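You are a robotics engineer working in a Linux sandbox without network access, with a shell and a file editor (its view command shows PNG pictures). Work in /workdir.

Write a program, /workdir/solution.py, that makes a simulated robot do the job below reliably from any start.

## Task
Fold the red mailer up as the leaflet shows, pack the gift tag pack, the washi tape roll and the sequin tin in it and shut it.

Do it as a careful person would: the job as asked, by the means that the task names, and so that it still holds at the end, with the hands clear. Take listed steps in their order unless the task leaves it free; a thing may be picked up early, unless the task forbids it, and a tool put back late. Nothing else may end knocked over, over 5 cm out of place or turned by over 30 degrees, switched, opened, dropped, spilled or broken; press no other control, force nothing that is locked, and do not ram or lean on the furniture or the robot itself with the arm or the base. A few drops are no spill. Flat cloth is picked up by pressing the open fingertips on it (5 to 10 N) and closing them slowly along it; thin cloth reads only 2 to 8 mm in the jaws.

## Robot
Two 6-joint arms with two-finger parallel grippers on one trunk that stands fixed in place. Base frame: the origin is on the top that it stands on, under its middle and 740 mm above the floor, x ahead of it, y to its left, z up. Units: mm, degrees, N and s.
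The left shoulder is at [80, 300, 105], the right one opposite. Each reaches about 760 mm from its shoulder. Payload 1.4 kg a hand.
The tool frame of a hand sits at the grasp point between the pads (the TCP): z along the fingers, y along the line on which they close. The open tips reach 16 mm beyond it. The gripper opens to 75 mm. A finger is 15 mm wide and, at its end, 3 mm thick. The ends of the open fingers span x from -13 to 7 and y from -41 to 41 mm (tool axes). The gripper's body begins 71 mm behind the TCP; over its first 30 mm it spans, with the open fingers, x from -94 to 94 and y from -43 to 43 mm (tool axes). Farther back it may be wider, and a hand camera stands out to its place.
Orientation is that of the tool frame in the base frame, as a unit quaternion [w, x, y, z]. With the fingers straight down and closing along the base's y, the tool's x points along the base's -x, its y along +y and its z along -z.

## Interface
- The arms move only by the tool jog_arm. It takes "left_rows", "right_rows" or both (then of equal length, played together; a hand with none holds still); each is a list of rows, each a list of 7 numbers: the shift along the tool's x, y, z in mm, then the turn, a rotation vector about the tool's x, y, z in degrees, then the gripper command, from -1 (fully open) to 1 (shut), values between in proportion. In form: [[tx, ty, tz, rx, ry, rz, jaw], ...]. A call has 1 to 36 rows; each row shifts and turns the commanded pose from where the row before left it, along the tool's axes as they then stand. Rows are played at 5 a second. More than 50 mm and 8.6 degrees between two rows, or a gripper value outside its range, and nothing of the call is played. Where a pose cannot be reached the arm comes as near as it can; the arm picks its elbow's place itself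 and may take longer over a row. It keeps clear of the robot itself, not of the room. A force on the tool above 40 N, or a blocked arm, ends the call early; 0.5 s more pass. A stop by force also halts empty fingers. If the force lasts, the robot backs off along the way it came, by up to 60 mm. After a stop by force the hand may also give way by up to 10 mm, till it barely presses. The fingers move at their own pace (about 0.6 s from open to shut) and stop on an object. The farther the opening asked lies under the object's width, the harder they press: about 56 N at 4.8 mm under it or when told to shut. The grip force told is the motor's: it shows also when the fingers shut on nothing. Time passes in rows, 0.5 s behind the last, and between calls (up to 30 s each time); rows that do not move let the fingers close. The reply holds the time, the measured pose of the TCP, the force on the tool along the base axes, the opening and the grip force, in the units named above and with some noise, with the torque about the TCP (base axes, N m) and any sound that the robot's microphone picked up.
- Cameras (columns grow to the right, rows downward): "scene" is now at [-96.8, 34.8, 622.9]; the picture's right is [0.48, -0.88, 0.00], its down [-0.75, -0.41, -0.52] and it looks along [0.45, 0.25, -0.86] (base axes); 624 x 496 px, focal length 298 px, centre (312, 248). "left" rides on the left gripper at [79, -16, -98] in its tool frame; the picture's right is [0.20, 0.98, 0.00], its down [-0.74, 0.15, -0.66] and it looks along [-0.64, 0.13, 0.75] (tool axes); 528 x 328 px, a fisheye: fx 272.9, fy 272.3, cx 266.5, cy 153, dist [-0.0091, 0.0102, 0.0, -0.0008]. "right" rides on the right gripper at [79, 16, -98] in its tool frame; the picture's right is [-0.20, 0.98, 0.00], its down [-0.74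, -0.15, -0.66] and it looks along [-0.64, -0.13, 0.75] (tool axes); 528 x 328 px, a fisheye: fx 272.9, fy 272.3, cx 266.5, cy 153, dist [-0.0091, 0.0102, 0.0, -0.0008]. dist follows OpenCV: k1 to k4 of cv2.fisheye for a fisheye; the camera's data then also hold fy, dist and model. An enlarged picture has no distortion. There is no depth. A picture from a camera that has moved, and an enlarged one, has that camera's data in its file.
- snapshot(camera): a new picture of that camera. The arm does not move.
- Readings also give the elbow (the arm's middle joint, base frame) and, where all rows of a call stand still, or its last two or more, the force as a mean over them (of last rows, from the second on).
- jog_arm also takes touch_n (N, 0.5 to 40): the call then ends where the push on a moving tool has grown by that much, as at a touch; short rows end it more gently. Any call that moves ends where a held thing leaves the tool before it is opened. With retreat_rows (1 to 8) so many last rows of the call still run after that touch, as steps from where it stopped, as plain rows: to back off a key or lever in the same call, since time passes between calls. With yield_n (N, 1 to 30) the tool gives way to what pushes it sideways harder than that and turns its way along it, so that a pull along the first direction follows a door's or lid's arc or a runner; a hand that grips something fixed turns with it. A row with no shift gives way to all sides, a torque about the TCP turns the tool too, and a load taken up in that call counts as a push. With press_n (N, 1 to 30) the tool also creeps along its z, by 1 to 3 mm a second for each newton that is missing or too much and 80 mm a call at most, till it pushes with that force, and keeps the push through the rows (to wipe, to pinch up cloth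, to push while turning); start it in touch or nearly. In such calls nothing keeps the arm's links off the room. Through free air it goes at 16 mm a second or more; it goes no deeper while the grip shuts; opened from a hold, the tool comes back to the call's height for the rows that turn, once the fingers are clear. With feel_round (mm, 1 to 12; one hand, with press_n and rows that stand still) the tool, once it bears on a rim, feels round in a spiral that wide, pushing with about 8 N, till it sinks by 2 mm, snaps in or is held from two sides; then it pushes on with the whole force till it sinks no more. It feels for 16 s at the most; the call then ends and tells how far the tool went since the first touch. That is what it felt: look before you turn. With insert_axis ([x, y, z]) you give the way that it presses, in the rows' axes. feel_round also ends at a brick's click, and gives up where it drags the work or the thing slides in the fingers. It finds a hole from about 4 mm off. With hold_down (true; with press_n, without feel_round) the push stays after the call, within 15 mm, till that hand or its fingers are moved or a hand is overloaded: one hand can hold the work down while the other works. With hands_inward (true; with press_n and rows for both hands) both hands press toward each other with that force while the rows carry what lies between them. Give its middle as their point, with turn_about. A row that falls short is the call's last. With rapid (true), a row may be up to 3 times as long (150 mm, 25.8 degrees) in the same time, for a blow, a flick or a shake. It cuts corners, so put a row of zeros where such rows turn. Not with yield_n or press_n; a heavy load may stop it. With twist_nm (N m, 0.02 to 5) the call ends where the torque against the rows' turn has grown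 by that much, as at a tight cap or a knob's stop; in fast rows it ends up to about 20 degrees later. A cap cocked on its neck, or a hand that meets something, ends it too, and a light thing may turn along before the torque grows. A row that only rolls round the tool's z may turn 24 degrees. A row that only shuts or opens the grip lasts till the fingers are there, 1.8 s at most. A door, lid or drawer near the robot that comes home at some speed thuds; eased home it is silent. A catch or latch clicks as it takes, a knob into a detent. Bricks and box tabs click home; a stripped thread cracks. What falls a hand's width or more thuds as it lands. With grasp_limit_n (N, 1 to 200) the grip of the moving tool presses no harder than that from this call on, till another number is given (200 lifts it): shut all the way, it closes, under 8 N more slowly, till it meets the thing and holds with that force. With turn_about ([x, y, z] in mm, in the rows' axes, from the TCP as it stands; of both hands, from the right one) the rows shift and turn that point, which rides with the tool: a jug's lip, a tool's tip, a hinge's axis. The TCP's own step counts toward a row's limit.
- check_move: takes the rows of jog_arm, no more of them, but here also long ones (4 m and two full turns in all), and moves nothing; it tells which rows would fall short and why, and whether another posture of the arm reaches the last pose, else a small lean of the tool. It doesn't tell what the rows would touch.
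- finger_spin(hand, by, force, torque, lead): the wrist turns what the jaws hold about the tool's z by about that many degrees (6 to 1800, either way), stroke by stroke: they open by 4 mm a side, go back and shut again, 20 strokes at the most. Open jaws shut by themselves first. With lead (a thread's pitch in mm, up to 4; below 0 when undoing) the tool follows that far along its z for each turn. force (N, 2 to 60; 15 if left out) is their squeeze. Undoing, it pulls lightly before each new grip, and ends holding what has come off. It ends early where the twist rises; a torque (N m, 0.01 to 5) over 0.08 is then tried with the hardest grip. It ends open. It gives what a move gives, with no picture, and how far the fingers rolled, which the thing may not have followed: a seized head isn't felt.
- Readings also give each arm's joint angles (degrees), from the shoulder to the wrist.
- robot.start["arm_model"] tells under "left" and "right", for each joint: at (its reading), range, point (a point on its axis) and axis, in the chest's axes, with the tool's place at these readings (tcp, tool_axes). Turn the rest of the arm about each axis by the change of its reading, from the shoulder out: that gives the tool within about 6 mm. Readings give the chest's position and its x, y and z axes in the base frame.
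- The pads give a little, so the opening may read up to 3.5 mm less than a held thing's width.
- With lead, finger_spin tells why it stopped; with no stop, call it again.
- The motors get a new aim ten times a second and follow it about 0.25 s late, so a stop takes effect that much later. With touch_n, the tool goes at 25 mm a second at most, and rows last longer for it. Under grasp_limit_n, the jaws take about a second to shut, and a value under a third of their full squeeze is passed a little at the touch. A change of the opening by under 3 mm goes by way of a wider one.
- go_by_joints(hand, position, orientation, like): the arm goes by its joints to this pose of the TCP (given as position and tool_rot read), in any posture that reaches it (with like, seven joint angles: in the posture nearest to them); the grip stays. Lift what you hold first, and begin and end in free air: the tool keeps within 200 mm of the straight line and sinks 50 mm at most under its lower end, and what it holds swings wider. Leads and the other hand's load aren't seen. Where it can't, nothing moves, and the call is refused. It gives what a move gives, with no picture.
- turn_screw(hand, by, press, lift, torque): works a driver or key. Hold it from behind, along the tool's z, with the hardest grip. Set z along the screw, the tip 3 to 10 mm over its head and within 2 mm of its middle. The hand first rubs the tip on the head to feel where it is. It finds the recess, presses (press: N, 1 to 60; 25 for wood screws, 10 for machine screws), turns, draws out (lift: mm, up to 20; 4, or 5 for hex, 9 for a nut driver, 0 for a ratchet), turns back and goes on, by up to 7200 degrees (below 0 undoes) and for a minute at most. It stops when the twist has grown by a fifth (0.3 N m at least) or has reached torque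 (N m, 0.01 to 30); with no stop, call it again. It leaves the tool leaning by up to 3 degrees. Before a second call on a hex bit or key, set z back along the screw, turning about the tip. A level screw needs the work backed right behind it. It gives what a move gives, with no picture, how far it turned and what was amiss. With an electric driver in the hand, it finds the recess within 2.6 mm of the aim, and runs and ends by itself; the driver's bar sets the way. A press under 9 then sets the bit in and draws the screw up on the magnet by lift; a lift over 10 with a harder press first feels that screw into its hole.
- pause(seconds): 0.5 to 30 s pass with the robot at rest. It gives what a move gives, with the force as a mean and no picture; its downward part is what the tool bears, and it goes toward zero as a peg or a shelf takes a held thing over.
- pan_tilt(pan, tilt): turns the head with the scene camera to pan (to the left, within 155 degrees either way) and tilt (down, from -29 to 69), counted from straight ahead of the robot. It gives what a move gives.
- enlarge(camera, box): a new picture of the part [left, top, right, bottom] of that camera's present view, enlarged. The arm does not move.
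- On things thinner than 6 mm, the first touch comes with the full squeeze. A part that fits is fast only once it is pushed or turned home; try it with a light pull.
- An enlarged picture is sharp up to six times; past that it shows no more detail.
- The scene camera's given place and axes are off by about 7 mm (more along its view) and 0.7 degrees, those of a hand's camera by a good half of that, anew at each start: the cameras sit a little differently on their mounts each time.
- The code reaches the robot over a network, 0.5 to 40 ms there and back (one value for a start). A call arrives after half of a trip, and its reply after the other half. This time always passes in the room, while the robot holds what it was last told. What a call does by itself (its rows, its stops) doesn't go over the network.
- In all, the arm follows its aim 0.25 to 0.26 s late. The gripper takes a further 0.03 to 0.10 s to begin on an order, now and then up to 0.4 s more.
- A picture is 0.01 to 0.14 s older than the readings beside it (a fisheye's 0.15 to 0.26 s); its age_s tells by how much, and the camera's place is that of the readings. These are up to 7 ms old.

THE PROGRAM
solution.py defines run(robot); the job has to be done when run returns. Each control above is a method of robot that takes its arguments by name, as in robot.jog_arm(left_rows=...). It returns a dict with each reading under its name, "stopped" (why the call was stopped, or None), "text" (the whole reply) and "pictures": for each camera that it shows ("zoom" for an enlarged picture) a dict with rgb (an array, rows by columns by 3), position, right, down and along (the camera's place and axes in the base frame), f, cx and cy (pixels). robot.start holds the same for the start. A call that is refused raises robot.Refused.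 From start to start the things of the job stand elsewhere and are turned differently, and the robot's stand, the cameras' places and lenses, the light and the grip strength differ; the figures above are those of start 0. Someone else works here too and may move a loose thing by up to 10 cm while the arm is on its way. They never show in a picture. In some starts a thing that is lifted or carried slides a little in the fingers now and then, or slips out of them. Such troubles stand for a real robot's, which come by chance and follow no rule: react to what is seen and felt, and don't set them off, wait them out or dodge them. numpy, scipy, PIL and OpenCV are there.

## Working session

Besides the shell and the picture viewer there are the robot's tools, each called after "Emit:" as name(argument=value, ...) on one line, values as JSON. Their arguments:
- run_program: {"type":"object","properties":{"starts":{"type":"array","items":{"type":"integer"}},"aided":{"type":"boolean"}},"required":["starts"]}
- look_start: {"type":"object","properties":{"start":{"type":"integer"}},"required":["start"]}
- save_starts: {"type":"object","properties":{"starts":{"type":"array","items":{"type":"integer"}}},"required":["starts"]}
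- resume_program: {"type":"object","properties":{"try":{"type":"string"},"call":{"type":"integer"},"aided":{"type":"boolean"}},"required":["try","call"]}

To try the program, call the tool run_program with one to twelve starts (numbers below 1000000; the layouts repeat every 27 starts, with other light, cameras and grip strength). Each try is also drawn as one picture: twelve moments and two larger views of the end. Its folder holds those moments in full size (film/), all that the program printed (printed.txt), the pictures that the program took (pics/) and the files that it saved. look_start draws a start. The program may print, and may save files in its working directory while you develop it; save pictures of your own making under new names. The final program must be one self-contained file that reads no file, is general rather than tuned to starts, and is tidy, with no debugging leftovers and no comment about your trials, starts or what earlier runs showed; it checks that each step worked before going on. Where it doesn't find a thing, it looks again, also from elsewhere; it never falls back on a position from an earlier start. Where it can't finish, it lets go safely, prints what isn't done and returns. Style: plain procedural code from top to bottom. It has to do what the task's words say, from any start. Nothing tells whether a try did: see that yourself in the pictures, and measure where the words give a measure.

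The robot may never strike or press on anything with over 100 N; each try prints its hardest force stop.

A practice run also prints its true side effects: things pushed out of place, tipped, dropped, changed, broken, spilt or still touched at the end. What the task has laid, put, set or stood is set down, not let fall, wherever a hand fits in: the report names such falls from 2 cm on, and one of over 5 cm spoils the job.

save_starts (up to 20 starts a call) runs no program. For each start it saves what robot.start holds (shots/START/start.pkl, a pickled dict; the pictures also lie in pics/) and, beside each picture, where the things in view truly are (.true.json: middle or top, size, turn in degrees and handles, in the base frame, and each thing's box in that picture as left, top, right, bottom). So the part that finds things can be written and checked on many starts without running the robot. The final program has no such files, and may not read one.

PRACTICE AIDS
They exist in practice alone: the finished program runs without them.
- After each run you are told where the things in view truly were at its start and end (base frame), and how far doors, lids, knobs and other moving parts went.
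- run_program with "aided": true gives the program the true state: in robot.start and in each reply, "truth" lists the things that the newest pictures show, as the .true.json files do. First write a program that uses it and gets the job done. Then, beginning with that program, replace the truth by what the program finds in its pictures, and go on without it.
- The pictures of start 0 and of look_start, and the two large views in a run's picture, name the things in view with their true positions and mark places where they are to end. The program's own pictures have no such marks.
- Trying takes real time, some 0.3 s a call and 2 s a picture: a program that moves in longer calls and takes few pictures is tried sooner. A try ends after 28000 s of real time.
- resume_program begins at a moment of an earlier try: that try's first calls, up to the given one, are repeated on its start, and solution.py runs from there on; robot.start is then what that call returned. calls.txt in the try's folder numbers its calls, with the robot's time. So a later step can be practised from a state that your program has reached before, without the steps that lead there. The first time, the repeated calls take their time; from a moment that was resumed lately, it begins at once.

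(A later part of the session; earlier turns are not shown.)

Emit:
run_program(starts=[42,44,50,37,40,41,29,30,31,32,33,36], aided=true)

```text
start 42: the program ran to its end; ended at 979 s after 544 calls; force stops 0; side effects: none; picture: runs/081_start42/film.png
truly, at the start (base frame, mm): red mailer middle [305.0, 146.0, 2.0], turned 103.0 degrees; gift tag pack middle [156.0, 425.0, 14.0], turned 172.0 degrees; red mailer inside top [301.0, 146.0, 3.0], turned 103.0 degrees; washi tape roll middle [174.0, 513.0, 14.0], turned 169.0 degrees; sequin tin middle [191.0, 602.0, 14.0], turned 169.0 degrees; red mailer right front ear middle [367.0, 287.0, 2.0], turned to -0.0 degrees (shut 90.0, open 0.0); red mailer right outer wall middle [274.0, 274.0, 2.0], turned to 0.0 degrees (shut 90.0, open 0.0); red mailer front wall middle [396.0, 168.0, 2.0], turned to 0.0 degrees (shut 90.0, open 0.0); red mailer right wall top middle [266.0, 309.0, 2.0], turned to 0.0 degrees (shut 90.0, open 0.0); red mailer right inner wall middle [258.0, 343.0, 2.0], turned to 0.0 degrees (shut 90.0, open 0.0); red mailer right back ear middle [186.0, 244.0, 2.0], turned to 0.0 degrees (shut 90.0, open 0.0); red mailer left front ear middle [423.0, 49.0, 2.0], turned to -0.0 degrees (shut 90.0, open 0.0); red mailer back wall middle [213.0, 125.0, 2.0], turned to -0.0 degrees (shut 90.0, open 0.0); red mailer left inner wall middle [352.0, -50.0, 2.0], turned to 0.0 degrees (shut 90.0, open 0.0); red mailer left outer wall middle [335.0, 19.0, 2.0], turned to 0.0 degrees (shut 90.0, open 0.0); red mailer left wall top middle [343.0, -16.0, 2.0], turned to 0.0 degrees (shut 90.0, open 0.0)
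truly, at the end (base frame, mm): red mailer middle [270.0, -9.0, 2.0], turned -110.0 degrees; red mailer inside top [274.0, -10.0, 3.0], turned -110.0 degrees; red mailer right wall top middle [237.0, -98.0, 67.0], turned to 82.5 degrees (shut 90.0, open 0.0); red mailer right outer wall middle [236.0, -101.0, 34.0], turned to 89.6 degrees (shut 90.0, open 0.0); red mailer right inner wall middle [238.0, -95.0, 35.0], turned to 96.8 degrees (shut 90.0, open 0.0); red mailer left wall top middle [303.0, 80.0, 67.0], turned to 81.5 degrees (shut 90.0, open 0.0); red mailer right lid wing middle [240.0, -90.0, 40.0], turned to 92.3 degrees (shut 90.0, open 0.0); red mailer left outer wall middle [304.0, 83.0, 34.0], turned to 89.6 degrees (shut 90.0, open 0.0); red mailer left inner wall middle [302.0, 77.0, 36.0], turned to 97.8 degrees (shut 90.0, open 0.0); red mailer right front ear middle [204.0, -86.0, 33.0], turned to 89.6 degrees (shut 90.0, open 0.0); red mailer left lid wing middle [300.0, 71.0, 40.0], turned to 93.2 degrees (shut 90.0, open 0.0); small kit board middle [179.0, 518.0, 3.0], turned 169.0 degrees; red mailer back wall middle [327.0, -30.0, 34.0], turned to 91.2 degrees (shut 90.0, open 0.0); red mailer lid middle [270.0, -9.0, 64.0], turned to 91.0 degrees (shut 90.0, open 0.0); red mailer front wall middle [211.0, 13.0, 34.0], turned to 88.5 degrees (shut 90.0, open 0.0); red mailer tuck flap middle [215.0, 11.0, 33.0], turned to 88.6 degrees (shut 90.0, open 0.0)
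truly, parts that move: red mailer right front ear turns from 90 (shut) to 0 (open) degrees: -0 at the start, -0 to 167.4 on the way, 89.6 at the end; red mailer right outer wall turns from 90 (shut) to 0 (open) degrees: 0 at the start, 0 to 90.5 on the way, 89.6 at the end; red mailer front wall turns from 90 (shut) to 0 (open) degrees: 0 at the start, 0 to 90.9 on the way, 88.5 at the end; red mailer right wall top turns from 90 (shut) to 0 (open) degrees: 0 at the start, 0 to 98.8 on the way, 82.5 at the end; red mailer right inner wall turns from 90 (shut) to 0 (open) degrees: 0 at the start, 0 to 111.5 on the way, 96.8 at the end; red mailer right back ear turns from 90 (shut) to 0 (open) degrees: 0 at the start, -28.6 to 146.2 on the way, 89.6 at the end; red mailer left front ear turns from 90 (shut) to 0 (open) degrees: -0 at the start, -0 to 167.2 on the way, 89.6 at the end; red mailer back wall turns from 90 (shut) to 0 (open) degrees: -0 at the start, -0.1 to 147.2 on the way, 91.2 at the end
done

start 44: the program ran to its end; ended at 965 s after 538 calls; force stops 0; side effects: none; picture: runs/081_start44/film.png
truly, at the start (base frame, mm): red mailer middle [291.0, 175.0, 2.0], turned 115.0 degrees; gift tag pack middle [59.0, 684.0, 14.0], turned 35.0 degrees; red mailer inside top [287.0, 174.0, 3.0], turned 115.0 degrees; washi tape roll middle [106.0, 608.0, 14.0], turned 32.0 degrees; sequin tin middle [154.0, 532.0, 14.0], turned 32.0 degrees; red mailer right front ear middle [323.0, 326.0, 2.0], turned to -0.0 degrees (shut 90.0, open 0.0); red mailer front wall middle [376.0, 215.0, 2.0], turned to 0.0 degrees (shut 90.0, open 0.0); red mailer right outer wall middle [235.0, 294.0, 2.0], turned to 0.0 degrees (shut 90.0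, open 0.0); red mailer right wall top middle [220.0, 326.0, 2.0], turned to 0.0 degrees (shut 90.0, open 0.0); red mailer left front ear middle [427.0, 104.0, 2.0], turned to -0.0 degrees (shut 90.0, open 0.0); red mailer right inner wall middle [205.0, 358.0, 2.0], turned to 0.0 degrees (shut 90.0, open 0.0); red mailer left outer wall middle [347.0, 57.0, 2.0], turned to 0.0 degrees (shut 90.0, open 0.0); red mailer right back ear middle [155.0, 247.0, 2.0], turned to 0.0 degrees (shut 90.0, open 0.0); red mailer back wall middle [206.0, 135.0, 2.0], turned to -0.0 degrees (shut 90.0, open 0.0); red mailer left wall top middle [362.0, 24.0, 2.0], turned to 0.0 degrees (shut 90.0, open 0.0); red mailer left inner wall middle [377.0, -8.0, 2.0], turned to 0.0 degrees (shut 90.0, open 0.0)
truly, at the end (base frame, mm): red mailer middle [272.0, -12.0, 2.0], turned -113.0 degrees; red mailer inside top [276.0, -14.0, 3.0], turned -113.0 degrees; red mailer right wall top middle [235.0, -100.0, 67.0], turned to 82.5 degrees (shut 90.0, open 0.0); red mailer left front ear middle [276.0, 90.0, 35.0], turned to 89.5 degrees (shut 90.0, open 0.0); red mailer right outer wall middle [233.0, -103.0, 34.0], turned to 89.6 degrees (shut 90.0, open 0.0); red mailer left wall top middle [309.0, 76.0, 67.0], turned to 80.9 degrees (shut 90.0, open 0.0); red mailer right inner wall middle [236.0, -96.0, 35.0], turned to 96.8 degrees (shut 90.0, open 0.0); red mailer right lid wing middle [238.0, -91.0, 40.0], turned to 92.1 degrees (shut 90.0, open 0.0); red mailer left outer wall middle [311.0, 79.0, 34.0], turned to 89.6 degrees (shut 90.0, open 0.0); red mailer left inner wall middle [308.0, 72.0, 36.0], turned to 98.4 degrees (shut 90.0, open 0.0); red mailer left lid wing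 middle [306.0, 67.0, 40.0], turned to 92.5 degrees (shut 90.0, open 0.0); red mailer right front ear middle [201.0, -85.0, 35.0], turned to 89.5 degrees (shut 90.0, open 0.0); red mailer back wall middle [328.0, -36.0, 34.0], turned to 91.2 degrees (shut 90.0, open 0.0); red mailer lid middle [272.0, -12.0, 64.0], turned to 91.0 degrees (shut 90.0, open 0.0); red mailer front wall middle [213.0, 13.0, 34.0], turned to 85.8 degrees (shut 90.0, open 0.0); red mailer tuck flap middle [218.0, 11.0, 33.0], turned to 88.6 degrees (shut 90.0, open 0.0)
truly, parts that move: red mailer right front ear turns from 90 (shut) to 0 (open) degrees: -0 at the start, -0 to 161.3 on the way, 89.5 at the end; red mailer front wall turns from 90 (shut) to 0 (open) degrees: 0 at the start, 0 to 91.2 on the way, 85.8 at the end; red mailer right outer wall turns from 90 (shut) to 0 (open) degrees: 0 at the start, 0 to 90.5 on the way, 89.6 at the end; red mailer right wall top turns from 90 (shut) to 0 (open) degrees: 0 at the start, -0.2 to 99.1 on the way, 82.5 at the end; red mailer left front ear turns from 90 (shut) to 0 (open) degrees: -0 at the start, -0 to 164.6 on the way, 89.5 at the end; red mailer right inner wall turns from 90 (shut) to 0 (open) degrees: 0 at the start, -0.1 to 110.6 on the way, 96.8 at the end; red mailer left outer wall turns from 90 (shut) to 0 (open) degrees: 0 at the start, 0 to 90.5 on the way, 89.6 at the end; red mailer right back ear turns from 90 (shut) to 0 (open) degrees: 0 at the start, -31 to 147.4 on the way, 89.6 at the end
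done

start 50: the program ran to its end; ended at 1080 s after 608 calls; force stops 0; side effects: none; picture: runs/081_start50/film.png
truly, at the start (base frame, mm): red mailer middle [293.0, 93.0, 2.0], turned 53.0 degrees; gift tag pack middle [212.0, 393.0, 14.0], turned 168.0 degrees; red mailer inside top [290.0, 96.0, 3.0], turned 53.0 degrees; washi tape roll middle [235.0, 480.0, 14.0], turned 165.0 degrees; sequin tin middle [258.0, 567.0, 14.0], turned 165.0 degrees; small kit board middle [235.0, 480.0, 3.0], turned 165.0 degrees; red mailer right lid wing middle [212.0, 295.0, 2.0], turned to 0.0 degrees (shut 90.0, open 0.0); red mailer left front ear middle [293.0, -60.0, 2.0], turned to -0.0 degrees (shut 90.0, open 0.0); red mailer tuck flap middle [74.0, 260.0, 2.0], turned to -0.0 degrees (shut 90.0, open 0.0); red mailer left inner wall middle [170.0, -68.0, 2.0], turned to 0.0 degrees (shut 90.0, open 0.0); red mailer right back ear middle [294.0, 247.0, 2.0], turned to 0.0 degrees (shut 90.0, open 0.0); red mailer left wall top middle [192.0, -39.0, 2.0], turned to 0.0 degrees (shut 90.0, open 0.0); red mailer front wall middle [368.0, 36.0, 2.0], turned to 0.0 degrees (shut 90.0, open 0.0); red mailer lid middle [145.0, 206.0, 2.0], turned to -0.0 degrees (shut 90.0, open 0.0); red mailer left outer wall middle [214.0, -11.0, 2.0], turned to 0.0 degrees (shut 90.0, open 0.0); red mailer right inner wall middle [416.0, 254.0, 2.0], turned to 0.0 degrees (shut 90.0, open 0.0)
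truly, at the end (base frame, mm): red mailer middle [222.0, 15.0, 2.0], turned -142.0 degrees; sequin tin middle [177.0, 11.0, 11.0], turned 66.0 degrees; red mailer left front ear middle [274.0, 103.0, 36.0], turned to 89.7 degrees (shut 90.0, open 0.0); red mailer left wall top middle [297.0, 73.0, 67.0], turned to 82.4 degrees (shut 90.0, open 0.0); red mailer left outer wall middle [300.0, 75.0, 34.0], turned to 89.6 degrees (shut 90.0, open 0.0); small kit board middle [238.0, 484.0, 3.0], turned 165.0 degrees; red mailer left lid wing middle [292.0, 63.0, 55.0], turned to 94.7 degrees (shut 90.0, open 0.0); red mailer left inner wall middle [294.0, 71.0, 35.0], turned to 96.9 degrees (shut 90.0, open 0.0); red mailer tuck flap middle [188.0, 59.0, 62.0], turned to 88.4 degrees (shut 90.0, open 0.0); red mailer front wall middle [182.0, 66.0, 34.0], turned to 83.8 degrees (shut 90.0, open 0.0); red mailer right back ear middle [169.0, -73.0, 36.0], turned to 89.7 degrees (shut 90.0, open 0.0); red mailer left back ear middle [320.0, 43.0, 36.0], turned to 89.7 degrees (shut 90.0, open 0.0); red mailer back wall middle [261.0, -37.0, 34.0], turned to 83.8 degrees (shut 90.0, open 0.0); red mailer right wall top middle [146.0, -43.0, 67.0], turned to 82.2 degrees (shut 90.0, open 0.0); red mailer lid middle [228.0, 7.0, 78.0], turned to 84.7 degrees (shut 90.0, open 0.0); red mailer right lid wing middle [156.0, -41.0, 54.0], turned to 91.9 degrees (shut 90.0, open 0.0)
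truly, parts that move: red mailer right lid wing turns from 90 (shut) to 0 (open) degrees: 0 at the start, -0.3 to 159.3 on the way, 91.9 at the end; red mailer left front ear turns from 90 (shut) to 0 (open) degrees: -0 at the start, -0 to 163.2 on the way, 89.7 at the end; red mailer tuck flap turns from 90 (shut) to 0 (open) degrees: -0 at the start, -17.6 to 121.1 on the way, 88.4 at the end; red mailer left inner wall turns from 90 (shut) to 0 (open) degrees: 0 at the start, 0 to 109.5 on the way, 96.9 at the end; red mailer right back ear turns from 90 (shut) to 0 (open) degrees: 0 at the start, -32.4 to 156.1 on the way, 89.7 at the end; red mailer left wall top turns from 90 (shut) to 0 (open) degrees: 0 at the start, 0 to 99.3 on the way, 82.4 at the end; red mailer front wall turns from 90 (shut) to 0 (open) degrees: 0 at the start, 0 to 90.6 on the way, 83.8 at the end; red mailer lid turns from 90 (shut) to 0 (open) degrees: -0 at the start, -12 to 91.4 on the way, 84.7 at the end
setback: the lid does not go down
setback: the lid does not go down
setback: the lid does not go down
setback: the lid does not go down
NOT DONE shut the lid

start 37: the program ran to its end; ended at 933 s after 517 calls; force stops 0; side effects: none; picture: runs/081_start37/film.png
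truly, at the start (base frame, mm): red mailer middle [248.0, 168.0, 2.0], turned 57.0 degrees; gift tag pack middle [176.0, 598.0, 14.0], turned 60.0 degrees; red mailer inside top [245.0, 170.0, 3.0], turned 57.0 degrees; washi tape roll middle [252.0, 550.0, 14.0], turned 57.0 degrees; sequin tin middle [328.0, 501.0, 14.0], turned 57.0 degrees; red mailer right inner wall middle [358.0, 338.0, 2.0], turned to 0.0 degrees (shut 90.0, open 0.0); red mailer right wall top middle [338.0, 309.0, 2.0], turned to 0.0 degrees (shut 90.0, open 0.0); red mailer right front ear middle [393.0, 221.0, 2.0], turned to -0.0 degrees (shut 90.0, open 0.0); red mailer right outer wall middle [319.0, 278.0, 2.0], turned to 0.0 degrees (shut 90.0, open 0.0); red mailer right back ear middle [236.0, 321.0, 2.0], turned to 0.0 degrees (shut 90.0, open 0.0); red mailer front wall middle [327.0, 118.0, 2.0], turned to 0.0 degrees (shut 90.0, open 0.0); red mailer back wall middle [169.0, 219.0, 2.0], turned to -0.0 degrees (shut 90.0, open 0.0); small kit board middle [252.0, 550.0, 3.0], turned 57.0 degrees; red mailer lid middle [91.0, 269.0, 2.0], turned to -0.0 degrees (shut 90.0, open 0.0); red mailer left front ear middle [260.0, 15.0, 2.0], turned to -0.0 degrees (shut 90.0, open 0.0); red mailer left outer wall middle [178.0, 58.0, 2.0], turned to 0.0 degrees (shut 90.0, open 0.0)
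truly, at the end (base frame, mm): red mailer middle [270.0, -16.0, 2.0], turned -112.0 degrees; red mailer inside top [274.0, -17.0, 3.0], turned -112.0 degrees; red mailer right wall top middle [235.0, -104.0, 67.0], turned to 82.3 degrees (shut 90.0, open 0.0); red mailer right outer wall middle [234.0, -108.0, 34.0], turned to 89.6 degrees (shut 90.0, open 0.0); red mailer right inner wall middle [237.0, -101.0, 35.0], turned to 97.0 degrees (shut 90.0, open 0.0); red mailer right lid wing middle [239.0, -97.0, 40.0], turned to 90.9 degrees (shut 90.0, open 0.0); red mailer left front ear middle [272.0, 86.0, 34.0], turned to 89.5 degrees (shut 90.0, open 0.0); red mailer left wall top middle [305.0, 73.0, 67.0], turned to 82.8 degrees (shut 90.0, open 0.0); red mailer left outer wall middle [306.0, 76.0, 34.0], turned to 89.6 degrees (shut 90.0, open 0.0); red mailer right front ear middle [202.0, -91.0, 34.0], turned to 89.5 degrees (shut 90.0, open 0.0); red mailer left inner wall middle [304.0, 69.0, 35.0], turned to 96.5 degrees (shut 90.0, open 0.0); red mailer left lid wing middle [302.0, 63.0, 40.0], turned to 93.6 degrees (shut 90.0, open 0.0); red mailer back wall middle [327.0, -38.0, 34.0], turned to 91.2 degrees (shut 90.0, open 0.0); red mailer lid middle [270.0, -16.0, 64.0], turned to 90.9 degrees (shut 90.0, open 0.0); small kit board middle [256.0, 555.0, 3.0], turned 57.0 degrees; red mailer front wall middle [212.0, 7.0, 34.0], turned to 87.1 degrees (shut 90.0, open 0.0)
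truly, parts that move: red mailer right inner wall turns from 90 (shut) to 0 (open) degrees: 0 at the start, 0 to 111 on the way, 97 at the end; red mailer right wall top turns from 90 (shut) to 0 (open) degrees: 0 at the start, -0.1 to 95.5 on the way, 82.3 at the end; red mailer right front ear turns from 90 (shut) to 0 (open) degrees: -0 at the start, -0 to 165.8 on the way, 89.5 at the end; red mailer right outer wall turns from 90 (shut) to 0 (open) degrees: 0 at the start, 0 to 90.9 on the way, 89.6 at the end; red mailer right back ear turns from 90 (shut) to 0 (open) degrees: 0 at the start, -25.5 to 154.7 on the way, 89.6 at the end; red mailer front wall turns from 90 (shut) to 0 (open) degrees: 0 at the start, 0 to 90.7 on the way, 87.1 at the end; red mailer back wall turns from 90 (shut) to 0 (open) degrees: -0 at the start, -0.2 to 145.6 on the way, 91.2 at the end; red mailer lid turns from 90 (shut) to 0 (open) degrees: -0 at the start, -12.1 to 91.1 on the way, 90.9 at the end
done

start 40: the program ran to its end; ended at 889 s after 497 calls; force stops 0; side effects: none; picture: runs/081_start40/film.png
truly, at the start (base frame, mm): red mailer middle [238.0, 126.0, 2.0], turned 123.0 degrees; gift tag pack middle [3.0, 486.0, 14.0], turned 107.0 degrees; red mailer inside top [235.0, 124.0, 3.0], turned 123.0 degrees; washi tape roll middle [91.0, 508.0, 14.0], turned 104.0 degrees; sequin tin middle [178.0, 530.0, 14.0], turned 104.0 degrees; red mailer front wall middle [317.0, 177.0, 2.0], turned to 0.0 degrees (shut 90.0, open 0.0); red mailer right front ear middle [250.0, 279.0, 2.0], turned to -0.0 degrees (shut 90.0, open 0.0); red mailer left front ear middle [383.0, 74.0, 2.0], turned to -0.0 degrees (shut 90.0, open 0.0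); red mailer right outer wall middle [167.0, 236.0, 2.0], turned to 0.0 degrees (shut 90.0, open 0.0); red mailer right wall top middle [148.0, 266.0, 2.0], turned to 0.0 degrees (shut 90.0, open 0.0); red mailer left inner wall middle [349.0, -44.0, 2.0], turned to 0.0 degrees (shut 90.0, open 0.0); red mailer right inner wall middle [128.0, 296.0, 2.0], turned to 0.0 degrees (shut 90.0, open 0.0); red mailer left wall top middle [329.0, -14.0, 2.0], turned to 0.0 degrees (shut 90.0, open 0.0); red mailer left outer wall middle [310.0, 16.0, 2.0], turned to 0.0 degrees (shut 90.0, open 0.0); red mailer left back ear middle [227.0, -27.0, 2.0], turned to 0.0 degrees (shut 90.0, open 0.0); red mailer back wall middle [159.0, 75.0, 2.0], turned to -0.0 degrees (shut 90.0, open 0.0)
truly, at the end (base frame, mm): red mailer middle [275.0, -11.0, 2.0], turned -112.0 degrees; red mailer inside top [279.0, -13.0, 3.0], turned -112.0 degrees; red mailer right wall top middle [240.0, -100.0, 67.0], turned to 82.1 degrees (shut 90.0, open 0.0); red mailer left front ear middle [276.0, 91.0, 35.0], turned to 89.5 degrees (shut 90.0, open 0.0); red mailer left wall top middle [311.0, 77.0, 67.0], turned to 81.4 degrees (shut 90.0, open 0.0); red mailer right outer wall middle [239.0, -103.0, 34.0], turned to 89.6 degrees (shut 90.0, open 0.0); red mailer right inner wall middle [241.0, -96.0, 35.0], turned to 97.2 degrees (shut 90.0, open 0.0); red mailer left outer wall middle [312.0, 80.0, 34.0], turned to 89.6 degrees (shut 90.0, open 0.0); red mailer right lid wing middle [244.0, -92.0, 40.0], turned to 91.5 degrees (shut 90.0, open 0.0); red mailer left inner wall middle [309.0, 73.0, 36.0], turned to 97.9 degrees (shut 90.0, open 0.0); red mailer left lid wing middle [308.0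, 68.0, 40.0], turned to 92.1 degrees (shut 90.0, open 0.0); red mailer right front ear middle [205.0, -86.0, 35.0], turned to 89.5 degrees (shut 90.0, open 0.0); red mailer back wall middle [332.0, -34.0, 34.0], turned to 91.2 degrees (shut 90.0, open 0.0); red mailer lid middle [276.0, -11.0, 64.0], turned to 90.9 degrees (shut 90.0, open 0.0); red mailer front wall middle [215.0, 13.0, 34.0], turned to 83.9 degrees (shut 90.0, open 0.0); red mailer tuck flap middle [221.0, 11.0, 33.0], turned to 88.5 degrees (shut 90.0, open 0.0)
truly, parts that move: red mailer front wall turns from 90 (shut) to 0 (open) degrees: 0 at the start, 0 to 91 on the way, 83.9 at the end; red mailer right front ear turns from 90 (shut) to 0 (open) degrees: -0 at the start, -0 to 164.7 on the way, 89.5 at the end; red mailer left front ear turns from 90 (shut) to 0 (open) degrees: -0 at the start, -0 to 167.9 on the way, 89.5 at the end; red mailer right outer wall turns from 90 (shut) to 0 (open) degrees: 0 at the start, 0 to 90.6 on the way, 89.6 at the end; red mailer right wall top turns from 90 (shut) to 0 (open) degrees: 0 at the start, 0 to 98.7 on the way, 82.1 at the end; red mailer left inner wall turns from 90 (shut) to 0 (open) degrees: 0 at the start, 0 to 111.8 on the way, 97.9 at the end; red mailer right inner wall turns from 90 (shut) to 0 (open) degrees: 0 at the start, 0 to 111.4 on the way, 97.2 at the end; red mailer left wall top turns from 90 (shut) to 0 (open) degrees: 0 at the start, 0 to 98.6 on the way, 81.4 at the end
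done

start 41: the program ran to its end; ended at 920 s after 519 calls; force stops 0; side effects: none; picture: runs/081_start41/film.png
truly, at the start (base frame, mm): red mailer middle [245.0, 110.0, 2.0], turned 120.0 degrees; gift tag pack middle [182.0, 619.0, 14.0], turned 5.0 degrees; red mailer inside top [242.0, 108.0, 3.0], turned 120.0 degrees; washi tape roll middle [186.0, 529.0, 14.0], turned 2.0 degrees; sequin tin middle [189.0, 439.0, 14.0], turned 2.0 degrees; red mailer right front ear middle [265.0, 262.0, 2.0], turned to -0.0 degrees (shut 90.0, open 0.0); red mailer front wall middle [327.0, 156.0, 2.0], turned to 0.0 degrees (shut 90.0, open 0.0); red mailer right outer wall middle [180.0, 223.0, 2.0], turned to 0.0 degrees (shut 90.0, open 0.0); red mailer right wall top middle [162.0, 254.0, 2.0], turned to 0.0 degrees (shut 90.0, open 0.0); red mailer left inner wall middle [346.0, -66.0, 2.0], turned to 0.0 degrees (shut 90.0, open 0.0); red mailer left front ear middle [387.0, 50.0, 2.0], turned to -0.0 degrees (shut 90.0, open 0.0); red mailer right inner wall middle [144.0, 285.0, 2.0], turned to 0.0 degrees (shut 90.0, open 0.0); red mailer left wall top middle [329.0, -35.0, 2.0], turned to 0.0 degrees (shut 90.0, open 0.0); red mailer left outer wall middle [311.0, -4.0, 2.0], turned to 0.0 degrees (shut 90.0, open 0.0); red mailer left back ear middle [226.0, -43.0, 2.0], turned to 0.0 degrees (shut 90.0, open 0.0); small kit board middle [186.0, 529.0, 3.0], turned 2.0 degrees
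truly, at the end (base frame, mm): red mailer middle [271.0, -7.0, 2.0], turned -113.0 degrees; red mailer inside top [275.0, -9.0, 3.0], turned -113.0 degrees; red mailer right wall top middle [234.0, -95.0, 67.0], turned to 82.4 degrees (shut 90.0, open 0.0); red mailer left front ear middle [275.0, 95.0, 35.0], turned to 89.6 degrees (shut 90.0, open 0.0); red mailer right outer wall middle [232.0, -98.0, 34.0], turned to 89.6 degrees (shut 90.0, open 0.0); red mailer left wall top middle [309.0, 80.0, 67.0], turned to 80.3 degrees (shut 90.0, open 0.0); red mailer right inner wall middle [235.0, -91.0, 35.0], turned to 96.9 degrees (shut 90.0, open 0.0); red mailer right lid wing middle [238.0, -86.0, 40.0], turned to 92.8 degrees (shut 90.0, open 0.0); red mailer left outer wall middle [310.0, 83.0, 34.0], turned to 89.6 degrees (shut 90.0, open 0.0); red mailer left inner wall middle [307.0, 77.0, 36.0], turned to 98.9 degrees (shut 90.0, open 0.0); red mailer left lid wing middle [306.0, 72.0, 40.0], turned to 91.9 degrees (shut 90.0, open 0.0); red mailer right front ear middle [199.0, -80.0, 35.0], turned to 89.7 degrees (shut 90.0, open 0.0); red mailer back wall middle [327.0, -31.0, 34.0], turned to 91.2 degrees (shut 90.0, open 0.0); small kit board middle [188.0, 536.0, 3.0], turned 2.0 degrees; red mailer lid middle [272.0, -7.0, 64.0], turned to 91.0 degrees (shut 90.0, open 0.0); red mailer front wall middle [212.0, 19.0, 34.0], turned to 83.9 degrees (shut 90.0, open 0.0)
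truly, parts that move: red mailer right front ear turns from 90 (shut) to 0 (open) degrees: -0 at the start, -0 to 165 on the way, 89.7 at the end; red mailer front wall turns from 90 (shut) to 0 (open) degrees: 0 at the start, 0 to 90.5 on the way, 83.9 at the end; red mailer right outer wall turns from 90 (shut) to 0 (open) degrees: 0 at the start, 0 to 90.6 on the way, 89.6 at the end; red mailer right wall top turns from 90 (shut) to 0 (open) degrees: 0 at the start, 0 to 98.6 on the way, 82.4 at the end; red mailer left inner wall turns from 90 (shut) to 0 (open) degrees: 0 at the start, 0 to 110.9 on the way, 98.9 at the end; red mailer left front ear turns from 90 (shut) to 0 (open) degrees: -0 at the start, -0 to 164.8 on the way, 89.6 at the end; red mailer right inner wall turns from 90 (shut) to 0 (open) degrees: 0 at the start, 0 to 112 on the way, 96.9 at the end; red mailer left wall top turns from 90 (shut) to 0 (open) degrees: 0 at the start, 0 to 98.4 on the way, 80.3 at the end
done

start 29: the program ran to its end; ended at 974 s after 530 calls; force stops 0; side effects: none; picture: runs/081_start29/film.png
truly, at the start (base frame, mm): red mailer middle [231.0, 154.0, 2.0], turned 89.0 degrees; gift tag pack middle [265.0, 661.0, 14.0], turned -44.0 degrees; red mailer inside top [227.0, 154.0, 3.0], turned 89.0 degrees; washi tape roll middle [199.0, 600.0, 14.0], turned -47.0 degrees; sequin tin middle [133.0, 538.0, 14.0], turned -47.0 degrees; red mailer right front ear middle [325.0, 275.0, 2.0], turned to -0.0 degrees (shut 90.0, open 0.0); red mailer front wall middle [325.0, 153.0, 2.0], turned to 0.0 degrees (shut 90.0, open 0.0); red mailer right outer wall middle [233.0, 285.0, 2.0], turned to 0.0 degrees (shut 90.0, open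 0.0); red mailer right wall top middle [233.0, 320.0, 2.0], turned to 0.0 degrees (shut 90.0, open 0.0); red mailer right inner wall middle [234.0, 356.0, 2.0], turned to 0.0 degrees (shut 90.0, open 0.0); red mailer right back ear middle [140.0, 277.0, 2.0], turned to 0.0 degrees (shut 90.0, open 0.0); red mailer left front ear middle [323.0, 30.0, 2.0], turned to -0.0 degrees (shut 90.0, open 0.0); red mailer back wall middle [137.0, 155.0, 2.0], turned to -0.0 degrees (shut 90.0, open 0.0); red mailer left inner wall middle [229.0, -49.0, 2.0], turned to 0.0 degrees (shut 90.0, open 0.0); red mailer left outer wall middle [230.0, 23.0, 2.0], turned to 0.0 degrees (shut 90.0, open 0.0); red mailer left wall top middle [230.0, -13.0, 2.0], turned to 0.0 degrees (shut 90.0, open 0.0)
truly, at the end (base frame, mm): red mailer middle [268.0, -10.0, 2.0], turned -112.0 degrees; red mailer inside top [272.0, -11.0, 3.0], turned -112.0 degrees; red mailer right wall top middle [232.0, -98.0, 67.0], turned to 83.2 degrees (shut 90.0, open 0.0); red mailer right outer wall middle [231.0, -101.0, 34.0], turned to 89.6 degrees (shut 90.0, open 0.0); red mailer right inner wall middle [234.0, -95.0, 35.0], turned to 96.2 degrees (shut 90.0, open 0.0); red mailer right lid wing middle [236.0, -90.0, 40.0], turned to 91.3 degrees (shut 90.0, open 0.0); red mailer left front ear middle [269.0, 92.0, 35.0], turned to 89.8 degrees (shut 90.0, open 0.0); red mailer left wall top middle [304.0, 78.0, 67.0], turned to 84.2 degrees (shut 90.0, open 0.0); red mailer left outer wall middle [305.0, 81.0, 34.0], turned to 89.6 degrees (shut 90.0, open 0.0); red mailer left inner wall middle [302.0, 75.0, 35.0], turned to 95.2 degrees (shut 90.0, open 0.0); red mailer right front ear middle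 [198.0, -84.0, 35.0], turned to 89.7 degrees (shut 90.0, open 0.0); red mailer left lid wing middle [301.0, 69.0, 40.0], turned to 94.0 degrees (shut 90.0, open 0.0); red mailer back wall middle [324.0, -33.0, 34.0], turned to 91.2 degrees (shut 90.0, open 0.0); red mailer lid middle [268.0, -10.0, 64.0], turned to 91.0 degrees (shut 90.0, open 0.0); red mailer front wall middle [208.0, 14.0, 34.0], turned to 83.9 degrees (shut 90.0, open 0.0); red mailer tuck flap middle [213.0, 12.0, 33.0], turned to 88.4 degrees (shut 90.0, open 0.0)
truly, parts that move: red mailer right front ear turns from 90 (shut) to 0 (open) degrees: -0 at the start, -0 to 165.9 on the way, 89.7 at the end; red mailer front wall turns from 90 (shut) to 0 (open) degrees: 0 at the start, 0 to 90.9 on the way, 83.9 at the end; red mailer right outer wall turns from 90 (shut) to 0 (open) degrees: 0 at the start, 0 to 90.5 on the way, 89.6 at the end; red mailer right wall top turns from 90 (shut) to 0 (open) degrees: 0 at the start, -0.1 to 98.8 on the way, 83.2 at the end; red mailer right inner wall turns from 90 (shut) to 0 (open) degrees: 0 at the start, 0 to 111.6 on the way, 96.2 at the end; red mailer right back ear turns from 90 (shut) to 0 (open) degrees: 0 at the start, -27.9 to 149.3 on the way, 89.6 at the end; red mailer left front ear turns from 90 (shut) to 0 (open) degrees: -0 at the start, -0 to 166.6 on the way, 89.8 at the end; red mailer back wall turns from 90 (shut) to 0 (open) degrees: -0 at the start, -0.2 to 147 on the way, 91.2 at the end
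done

start 30: the program ran to its end; ended at 924 s after 515 calls; force stops 0; side effects: none; picture: runs/081_start30/film.png
truly, at the start (base frame, mm): red mailer middle [182.0, 140.0, 2.0], turned 92.0 degrees; gift tag pack middle [15.0, 564.0, 14.0], turned 92.0 degrees; red mailer inside top [178.0, 140.0, 3.0], turned 92.0 degrees; washi tape roll middle [105.0, 562.0, 14.0], turned 89.0 degrees; sequin tin middle [195.0, 560.0, 14.0], turned 89.0 degrees; red mailer right front ear middle [270.0, 266.0, 2.0], turned to -0.0 degrees (shut 90.0, open 0.0); red mailer front wall middle [275.0, 144.0, 2.0], turned to 0.0 degrees (shut 90.0, open 0.0); red mailer right outer wall middle [177.0, 271.0, 2.0], turned to 0.0 degrees (shut 90.0, open 0.0); red mailer right wall top middle [176.0, 307.0, 2.0], turned to 0.0 degrees (shut 90.0, open 0.0); red mailer right inner wall middle [175.0, 342.0, 2.0], turned to 0.0 degrees (shut 90.0, open 0.0); red mailer left front ear middle [279.0, 21.0, 2.0], turned to -0.0 degrees (shut 90.0, open 0.0); red mailer right back ear middle [85.0, 260.0, 2.0], turned to 0.0 degrees (shut 90.0, open 0.0); red mailer left inner wall middle [189.0, -62.0, 2.0], turned to 0.0 degrees (shut 90.0, open 0.0); red mailer left wall top middle [187.0, -26.0, 2.0], turned to 0.0 degrees (shut 90.0, open 0.0); red mailer back wall middle [88.0, 137.0, 2.0], turned to -0.0 degrees (shut 90.0, open 0.0); red mailer left outer wall middle [186.0, 9.0, 2.0], turned to 0.0 degrees (shut 90.0, open 0.0)
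truly, at the end (base frame, mm): red mailer middle [277.0, -10.0, 2.0], turned -111.0 degrees; red mailer inside top [281.0, -12.0, 3.0], turned -111.0 degrees; red mailer right wall top middle [243.0, -99.0, 67.0], turned to 82.3 degrees (shut 90.0, open 0.0); red mailer right outer wall middle [242.0, -102.0, 34.0], turned to 89.6 degrees (shut 90.0, open 0.0); red mailer left front ear middle [277.0, 92.0, 35.0], turned to 89.5 degrees (shut 90.0, open 0.0); red mailer left wall top middle [312.0, 78.0, 67.0], turned to 82.6 degrees (shut 90.0, open 0.0); red mailer right inner wall middle [244.0, -96.0, 35.0], turned to 97.0 degrees (shut 90.0, open 0.0); red mailer right lid wing middle [247.0, -91.0, 40.0], turned to 91.7 degrees (shut 90.0, open 0.0); red mailer left outer wall middle [313.0, 81.0, 34.0], turned to 89.6 degrees (shut 90.0, open 0.0); red mailer left inner wall middle [310.0, 75.0, 35.0], turned to 96.7 degrees (shut 90.0, open 0.0); red mailer left lid wing middle [309.0, 69.0, 40.0], turned to 93.2 degrees (shut 90.0, open 0.0); red mailer right front ear middle [209.0, -86.0, 35.0], turned to 89.5 degrees (shut 90.0, open 0.0); red mailer back wall middle [334.0, -32.0, 34.0], turned to 91.2 degrees (shut 90.0, open 0.0); red mailer lid middle [278.0, -11.0, 64.0], turned to 91.0 degrees (shut 90.0, open 0.0); red mailer front wall middle [218.0, 13.0, 34.0], turned to 85.2 degrees (shut 90.0, open 0.0); red mailer tuck flap middle [222.0, 11.0, 33.0], turned to 88.5 degrees (shut 90.0, open 0.0)
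truly, parts that move: red mailer right front ear turns from 90 (shut) to 0 (open) degrees: -0 at the start, -0 to 164.8 on the way, 89.5 at the end; red mailer front wall turns from 90 (shut) to 0 (open) degrees: 0 at the start, 0 to 90.3 on the way, 85.2 at the end; red mailer right outer wall turns from 90 (shut) to 0 (open) degrees: 0 at the start, -0.5 to 90.6 on the way, 89.6 at the end; red mailer right wall top turns from 90 (shut) to 0 (open) degrees: 0 at the start, -0.1 to 98.6 on the way, 82.3 at the end; red mailer right inner wall turns from 90 (shut) to 0 (open) degrees: 0 at the start, 0 to 112.5 on the way, 97 at the end; red mailer left front ear turns from 90 (shut) to 0 (open) degrees: -0 at the start, -0 to 166.3 on the way, 89.5 at the end; red mailer right back ear turns from 90 (shut) to 0 (open) degrees: 0 at the start, -26.7 to 147.6 on the way, 89.6 at the end; red mailer left inner wall turns from 90 (shut) to 0 (open) degrees: 0 at the start, 0 to 110.8 on the way, 96.7 at the end
setback: nothing in the fingers
done

start 31: the program ran to its end; ended at 1113 s after 611 calls; force stops 0; side effects: none; picture: runs/081_start31/film.png
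truly, at the start (base frame, mm): red mailer middle [290.0, 143.0, 2.0], turned 64.0 degrees; gift tag pack middle [172.0, 461.0, 14.0], turned -135.0 degrees; red mailer inside top [286.0, 144.0, 3.0], turned 64.0 degrees; washi tape roll middle [112.0, 528.0, 14.0], turned -138.0 degrees; sequin tin middle [52.0, 595.0, 14.0], turned -138.0 degrees; red mailer right inner wall middle [377.0, 325.0, 2.0], turned to 0.0 degrees (shut 90.0, open 0.0); red mailer right wall top middle [361.0, 293.0, 2.0], turned to 0.0 degrees (shut 90.0, open 0.0); red mailer right outer wall middle [346.0, 261.0, 2.0], turned to 0.0 degrees (shut 90.0, open 0.0); red mailer right front ear middle [426.0, 213.0, 2.0], turned to -0.0 degrees (shut 90.0, open 0.0); red mailer right back ear middle [259.0, 293.0, 2.0], turned to 0.0 degrees (shut 90.0, open 0.0); red mailer front wall middle [374.0, 102.0, 2.0], turned to 0.0 degrees (shut 90.0, open 0.0); red mailer back wall middle [205.0, 183.0, 2.0], turned to -0.0 degrees (shut 90.0, open 0.0); red mailer right lid wing middle [169.0, 324.0, 2.0], turned to 0.0 degrees (shut 90.0, open 0.0); red mailer lid middle [121.0, 223.0, 2.0], turned to -0.0 degrees (shut 90.0, open 0.0); red mailer left front ear middle [321.0, -8.0, 2.0], turned to -0.0 degrees (shut 90.0, open 0.0); red mailer left outer wall middle [233.0, 24.0, 2.0], turned to 0.0 degrees (shut 90.0, open 0.0)
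truly, at the end (base frame, mm): red mailer middle [248.0, -3.0, 2.0], turned -147.0 degrees; red mailer inside top [251.0, -6.0, 3.0], turned -147.0 degrees; red mailer left front ear middle [307.0, 80.0, 36.0], turned to 89.7 degrees (shut 90.0, open 0.0); red mailer left wall top middle [328.0, 49.0, 67.0], turned to 83.1 degrees (shut 90.0, open 0.0); red mailer right back ear middle [189.0, -87.0, 35.0], turned to 89.5 degrees (shut 90.0, open 0.0); red mailer left outer wall middle [331.0, 51.0, 34.0], turned to 89.6 degrees (shut 90.0, open 0.0); red mailer left inner wall middle [325.0, 47.0, 35.0], turned to 96.2 degrees (shut 90.0, open 0.0); red mailer back wall middle [284.0, -58.0, 34.0], turned to 83.9 degrees (shut 90.0, open 0.0); red mailer front wall middle [213.0, 51.0, 34.0], turned to 83.8 degrees (shut 90.0, open 0.0); red mailer tuck flap middle [218.0, 43.0, 33.0], turned to 80.5 degrees (shut 90.0, open 0.0); red mailer right wall top middle [169.0, -55.0, 67.0], turned to 81.5 degrees (shut 90.0, open 0.0); red mailer right lid wing middle [181.0, -57.0, 40.0], turned to 92.0 degrees (shut 90.0, open 0.0); red mailer right outer wall middle [166.0, -57.0, 34.0], turned to 89.6 degrees (shut 90.0, open 0.0); red mailer right inner wall middle [172.0, -53.0, 36.0], turned to 97.8 degrees (shut 90.0, open 0.0); red mailer left back ear middle [349.0, 18.0, 35.0], turned to 89.5 degrees (shut 90.0, open 0.0); red mailer lid middle [253.0, -10.0, 64.0], turned to 98.1 degrees (shut 90.0, open 0.0)
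truly, parts that move: red mailer right inner wall turns from 90 (shut) to 0 (open) degrees: 0 at the start, 0 to 110.7 on the way, 97.8 at the end; red mailer right wall top turns from 90 (shut) to 0 (open) degrees: 0 at the start, 0 to 98.5 on the way, 81.5 at the end; red mailer right outer wall turns from 90 (shut) to 0 (open) degrees: 0 at the start, 0 to 90.5 on the way, 89.6 at the end; red mailer right front ear turns from 90 (shut) to 0 (open) degrees: -0 at the start, -0 to 164.2 on the way, 89.6 at the end; red mailer right back ear turns from 90 (shut) to 0 (open) degrees: 0 at the start, -27.9 to 156.2 on the way, 89.5 at the end; red mailer front wall turns from 90 (shut) to 0 (open) degrees: 0 at the start, 0 to 90.7 on the way, 83.8 at the end; red mailer back wall turns from 90 (shut) to 0 (open) degrees: -0 at the start, -0.2 to 146.8 on the way, 83.9 at the end; red mailer right lid wing turns from 90 (shut) to 0 (open) degrees: 0 at the start, -0.3 to 159.3 on the way, 92 at the end
setback: the lid does not go down
setback: the lid does not go down
setback: the lid does not go down
done

start 32: the program ran to its end; ended at 966 s after 539 calls; force stops 0; side effects: none; picture: runs/081_start32/film.png
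truly, at the start (base frame, mm): red mailer middle [252.0, 156.0, 2.0], turned 66.0 degrees; gift tag pack middle [185.0, 480.0, 14.0], turned -161.0 degrees; red mailer inside top [248.0, 158.0, 3.0], turned 66.0 degrees; washi tape roll middle [161.0, 567.0, 14.0], turned -164.0 degrees; sequin tin middle [137.0, 654.0, 14.0], turned -164.0 degrees; red mailer right front ear middle [387.0, 229.0, 2.0], turned to -0.0 degrees (shut 90.0, open 0.0); red mailer right inner wall middle [335.0, 340.0, 2.0], turned to 0.0 degrees (shut 90.0, open 0.0); red mailer right wall top middle [321.0, 308.0, 2.0], turned to 0.0 degrees (shut 90.0, open 0.0); red mailer right outer wall middle [306.0, 276.0, 2.0], turned to 0.0 degrees (shut 90.0, open 0.0); red mailer right back ear middle [218.0, 306.0, 2.0], turned to 0.0 degrees (shut 90.0, open 0.0); red mailer front wall middle [337.0, 118.0, 2.0], turned to 0.0 degrees (shut 90.0, open 0.0); red mailer back wall middle [166.0, 195.0, 2.0], turned to -0.0 degrees (shut 90.0, open 0.0); red mailer right lid wing middle [127.0, 335.0, 2.0], turned to 0.0 degrees (shut 90.0, open 0.0); red mailer left front ear middle [286.0, 6.0, 2.0], turned to -0.0 degrees (shut 90.0, open 0.0); red mailer lid middle [82.0, 233.0, 2.0], turned to -0.0 degrees (shut 90.0, open 0.0); red mailer left outer wall middle [198.0, 37.0, 2.0], turned to 0.0 degrees (shut 90.0, open 0.0)
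truly, at the end (base frame, mm): red mailer middle [263.0, -8.0, 2.0], turned -121.0 degrees; red mailer inside top [266.0, -10.0, 3.0], turned -121.0 degrees; red mailer left front ear middle [281.0, 92.0, 35.0], turned to 89.6 degrees (shut 90.0, open 0.0); red mailer right wall top middle [213.0, -90.0, 67.0], turned to 82.1 degrees (shut 90.0, open 0.0); red mailer left wall top middle [312.0, 73.0, 67.0], turned to 83.0 degrees (shut 90.0, open 0.0); red mailer right outer wall middle [212.0, -92.0, 34.0], turned to 89.6 degrees (shut 90.0, open 0.0); red mailer left outer wall middle [314.0, 76.0, 34.0], turned to 89.6 degrees (shut 90.0, open 0.0); red mailer right inner wall middle [215.0, -86.0, 35.0], turned to 97.2 degrees (shut 90.0, open 0.0); red mailer left inner wall middle [310.0, 70.0, 35.0], turned to 96.3 degrees (shut 90.0, open 0.0); red mailer right lid wing middle [219.0, -82.0, 40.0], turned to 93.8 degrees (shut 90.0, open 0.0); red mailer left lid wing middle [308.0, 65.0, 40.0], turned to 92.4 degrees (shut 90.0, open 0.0); red mailer right front ear middle [182.0, -71.0, 35.0], turned to 89.5 degrees (shut 90.0, open 0.0); red mailer back wall middle [315.0, -40.0, 34.0], turned to 91.1 degrees (shut 90.0, open 0.0); red mailer lid middle [263.0, -8.0, 64.0], turned to 91.1 degrees (shut 90.0, open 0.0); red mailer front wall middle [208.0, 25.0, 34.0], turned to 85.1 degrees (shut 90.0, open 0.0); red mailer tuck flap middle [212.0, 22.0, 33.0], turned to 88.4 degrees (shut 90.0, open 0.0)
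truly, parts that move: red mailer right front ear turns from 90 (shut) to 0 (open) degrees: -0 at the start, -0 to 164.9 on the way, 89.5 at the end; red mailer right inner wall turns from 90 (shut) to 0 (open) degrees: 0 at the start, 0 to 112.8 on the way, 97.2 at the end; red mailer right wall top turns from 90 (shut) to 0 (open) degrees: 0 at the start, 0 to 98.7 on the way, 82.1 at the end; red mailer right outer wall turns from 90 (shut) to 0 (open) degrees: 0 at the start, -0.2 to 90.6 on the way, 89.6 at the end; red mailer right back ear turns from 90 (shut) to 0 (open) degrees: 0 at the start, -23.7 to 154.1 on the way, 89.6 at the end; red mailer front wall turns from 90 (shut) to 0 (open) degrees: 0 at the start, 0 to 90.3 on the way, 85.1 at the end; red mailer back wall turns from 90 (shut) to 0 (open) degrees: -0 at the start, -0.1 to 145 on the way, 91.1 at the end; red mailer right lid wing turns from 90 (shut) to 0 (open) degrees: 0 at the start, -0.5 to 161.2 on the way, 93.8 at the end
setback: the lid does not go down
done

start 33: the program ran to its end; ended at 926 s after 515 calls; force stops 0; side effects: none; picture: runs/081_start33/film.png
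truly, at the start (base frame, mm): red mailer middle [210.0, 149.0, 2.0], turned 104.0 degrees; gift tag pack middle [-16.0, 666.0, 14.0], turned 34.0 degrees; red mailer inside top [206.0, 148.0, 3.0], turned 104.0 degrees; washi tape roll middle [30.0, 589.0, 14.0], turned 31.0 degrees; sequin tin middle [76.0, 512.0, 14.0], turned 31.0 degrees; red mailer right front ear middle [271.0, 290.0, 2.0], turned to -0.0 degrees (shut 90.0, open 0.0); red mailer front wall middle [301.0, 171.0, 2.0], turned to 0.0 degrees (shut 90.0, open 0.0); red mailer right outer wall middle [179.0, 276.0, 2.0], turned to 0.0 degrees (shut 90.0, open 0.0); red mailer right wall top middle [170.0, 311.0, 2.0], turned to 0.0 degrees (shut 90.0, open 0.0); red mailer right inner wall middle [162.0, 345.0, 2.0], turned to 0.0 degrees (shut 90.0, open 0.0); red mailer left front ear middle [329.0, 52.0, 2.0], turned to -0.0 degrees (shut 90.0, open 0.0); red mailer left inner wall middle [257.0, -48.0, 2.0], turned to 0.0 degrees (shut 90.0, open 0.0); red mailer right back ear middle [91.0, 246.0, 2.0], turned to 0.0 degrees (shut 90.0, open 0.0); red mailer left outer wall middle [241.0, 22.0, 2.0], turned to 0.0 degrees (shut 90.0, open 0.0); red mailer left wall top middle [249.0, -13.0, 2.0], turned to 0.0 degrees (shut 90.0, open 0.0); red mailer back wall middle [118.0, 127.0, 2.0], turned to -0.0 degrees (shut 90.0, open 0.0)
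truly, at the end (base frame, mm): red mailer middle [255.0, -10.0, 2.0], turned -113.0 degrees; red mailer inside top [259.0, -11.0, 3.0], turned -113.0 degrees; red mailer right wall top middle [218.0, -97.0, 67.0], turned to 82.2 degrees (shut 90.0, open 0.0); red mailer right outer wall middle [216.0, -100.0, 34.0], turned to 89.6 degrees (shut 90.0, open 0.0); red mailer left front ear middle [260.0, 92.0, 34.0], turned to 89.5 degrees (shut 90.0, open 0.0); red mailer left wall top middle [293.0, 78.0, 67.0], turned to 81.4 degrees (shut 90.0, open 0.0); red mailer right inner wall middle [219.0, -94.0, 35.0], turned to 97.1 degrees (shut 90.0, open 0.0); red mailer right lid wing middle [222.0, -89.0, 40.0], turned to 92.1 degrees (shut 90.0, open 0.0); red mailer left outer wall middle [294.0, 81.0, 34.0], turned to 89.6 degrees (shut 90.0, open 0.0); red mailer left inner wall middle [292.0, 74.0, 36.0], turned to 97.9 degrees (shut 90.0, open 0.0); red mailer left lid wing middle [290.0, 69.0, 40.0], turned to 92.8 degrees (shut 90.0, open 0.0); red mailer right front ear middle [185.0, -83.0, 34.0], turned to 89.5 degrees (shut 90.0, open 0.0); red mailer back wall middle [311.0, -34.0, 34.0], turned to 91.2 degrees (shut 90.0, open 0.0); red mailer lid middle [256.0, -10.0, 64.0], turned to 91.0 degrees (shut 90.0, open 0.0); red mailer front wall middle [197.0, 15.0, 34.0], turned to 86.9 degrees (shut 90.0, open 0.0); red mailer tuck flap middle [201.0, 14.0, 33.0], turned to 88.6 degrees (shut 90.0, open 0.0)
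truly, parts that move: red mailer right front ear turns from 90 (shut) to 0 (open) degrees: -0 at the start, -0 to 166.1 on the way, 89.5 at the end; red mailer front wall turns from 90 (shut) to 0 (open) degrees: 0 at the start, 0 to 91.4 on the way, 86.9 at the end; red mailer right outer wall turns from 90 (shut) to 0 (open) degrees: 0 at the start, 0 to 90.5 on the way, 89.6 at the end; red mailer right wall top turns from 90 (shut) to 0 (open) degrees: 0 at the start, 0 to 98.2 on the way, 82.2 at the end; red mailer right inner wall turns from 90 (shut) to 0 (open) degrees: 0 at the start, 0 to 110.8 on the way, 97.1 at the end; red mailer left front ear turns from 90 (shut) to 0 (open) degrees: -0 at the start, -0 to 165.3 on the way, 89.5 at the end; red mailer left inner wall turns from 90 (shut) to 0 (open) degrees: 0 at the start, 0 to 112.7 on the way, 97.9 at the end; red mailer right back ear turns from 90 (shut) to 0 (open) degrees: 0 at the start, -29.7 to 152.6 on the way, 89.6 at the end
done

start 36: the program ran to its end; ended at 938 s after 518 calls; force stops 0; side effects: none; picture: runs/081_start36/film.png
truly, at the start (base frame, mm): red mailer middle [240.0, 153.0, 2.0], turned 60.0 degrees; gift tag pack middle [138.0, 610.0, 14.0], turned -33.0 degrees; red mailer inside top [236.0, 155.0, 3.0], turned 60.0 degrees; washi tape roll middle [85.0, 537.0, 14.0], turned -36.0 degrees; sequin tin middle [32.0, 464.0, 14.0], turned -36.0 degrees; red mailer right inner wall middle [341.0, 329.0, 2.0], turned to 0.0 degrees (shut 90.0, open 0.0); red mailer right wall top middle [323.0, 298.0, 2.0], turned to 0.0 degrees (shut 90.0, open 0.0); red mailer right front ear middle [381.0, 213.0, 2.0], turned to -0.0 degrees (shut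 90.0, open 0.0); red mailer right outer wall middle [305.0, 267.0, 2.0], turned to 0.0 degrees (shut 90.0, open 0.0); red mailer right back ear middle [220.0, 306.0, 2.0], turned to 0.0 degrees (shut 90.0, open 0.0); red mailer front wall middle [321.0, 107.0, 2.0], turned to 0.0 degrees (shut 90.0, open 0.0); red mailer back wall middle [158.0, 200.0, 2.0], turned to -0.0 degrees (shut 90.0, open 0.0); red mailer right lid wing middle [133.0, 343.0, 2.0], turned to 0.0 degrees (shut 90.0, open 0.0); red mailer lid middle [78.0, 246.0, 2.0], turned to -0.0 degrees (shut 90.0, open 0.0); red mailer left front ear middle [259.0, 1.0, 2.0], turned to -0.0 degrees (shut 90.0, open 0.0); red mailer left outer wall middle [174.0, 40.0, 2.0], turned to 0.0 degrees (shut 90.0, open 0.0)
truly, at the end (base frame, mm): red mailer middle [270.0, -12.0, 2.0], turned -113.0 degrees; red mailer inside top [274.0, -14.0, 3.0], turned -113.0 degrees; red mailer right wall top middle [232.0, -99.0, 67.0], turned to 82.8 degrees (shut 90.0, open 0.0); red mailer right outer wall middle [231.0, -102.0, 34.0], turned to 89.6 degrees (shut 90.0, open 0.0); red mailer right inner wall middle [234.0, -96.0, 35.0], turned to 96.6 degrees (shut 90.0, open 0.0); red mailer left wall top middle [308.0, 75.0, 67.0], turned to 80.7 degrees (shut 90.0, open 0.0); red mailer right lid wing middle [236.0, -91.0, 40.0], turned to 93.5 degrees (shut 90.0, open 0.0); red mailer left outer wall middle [309.0, 79.0, 34.0], turned to 89.6 degrees (shut 90.0, open 0.0); red mailer left inner wall middle [306.0, 72.0, 36.0], turned to 98.6 degrees (shut 90.0, open 0.0); red mailer left lid wing middle [304.0, 67.0, 40.0], turned to 92.8 degrees (shut 90.0, open 0.0); red mailer right front ear middle [201.0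, -86.0, 33.0], turned to 89.6 degrees (shut 90.0, open 0.0); red mailer back wall middle [326.0, -36.0, 34.0], turned to 91.2 degrees (shut 90.0, open 0.0); red mailer lid middle [270.0, -12.0, 64.0], turned to 91.0 degrees (shut 90.0, open 0.0); red mailer front wall middle [213.0, 13.0, 34.0], turned to 88.8 degrees (shut 90.0, open 0.0); red mailer tuck flap middle [216.0, 11.0, 33.0], turned to 88.6 degrees (shut 90.0, open 0.0); small kit board middle [84.0, 541.0, 3.0], turned -36.0 degrees
truly, parts that move: red mailer right inner wall turns from 90 (shut) to 0 (open) degrees: 0 at the start, 0 to 110.7 on the way, 96.6 at the end; red mailer right wall top turns from 90 (shut) to 0 (open) degrees: 0 at the start, -0.1 to 98.5 on the way, 82.8 at the end; red mailer right front ear turns from 90 (shut) to 0 (open) degrees: -0 at the start, -0 to 167.7 on the way, 89.6 at the end; red mailer right outer wall turns from 90 (shut) to 0 (open) degrees: 0 at the start, -0.4 to 90.6 on the way, 89.6 at the end; red mailer right back ear turns from 90 (shut) to 0 (open) degrees: 0 at the start, -23.8 to 149.8 on the way, 89.6 at the end; red mailer front wall turns from 90 (shut) to 0 (open) degrees: 0 at the start, 0 to 91 on the way, 88.8 at the end; red mailer back wall turns from 90 (shut) to 0 (open) degrees: -0 at the start, -0.2 to 145 on the way, 91.2 at the end; red mailer right lid wing turns from 90 (shut) to 0 (open) degrees: 0 at the start, -2.2 to 162 on the way, 93.5 at the end
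done
```

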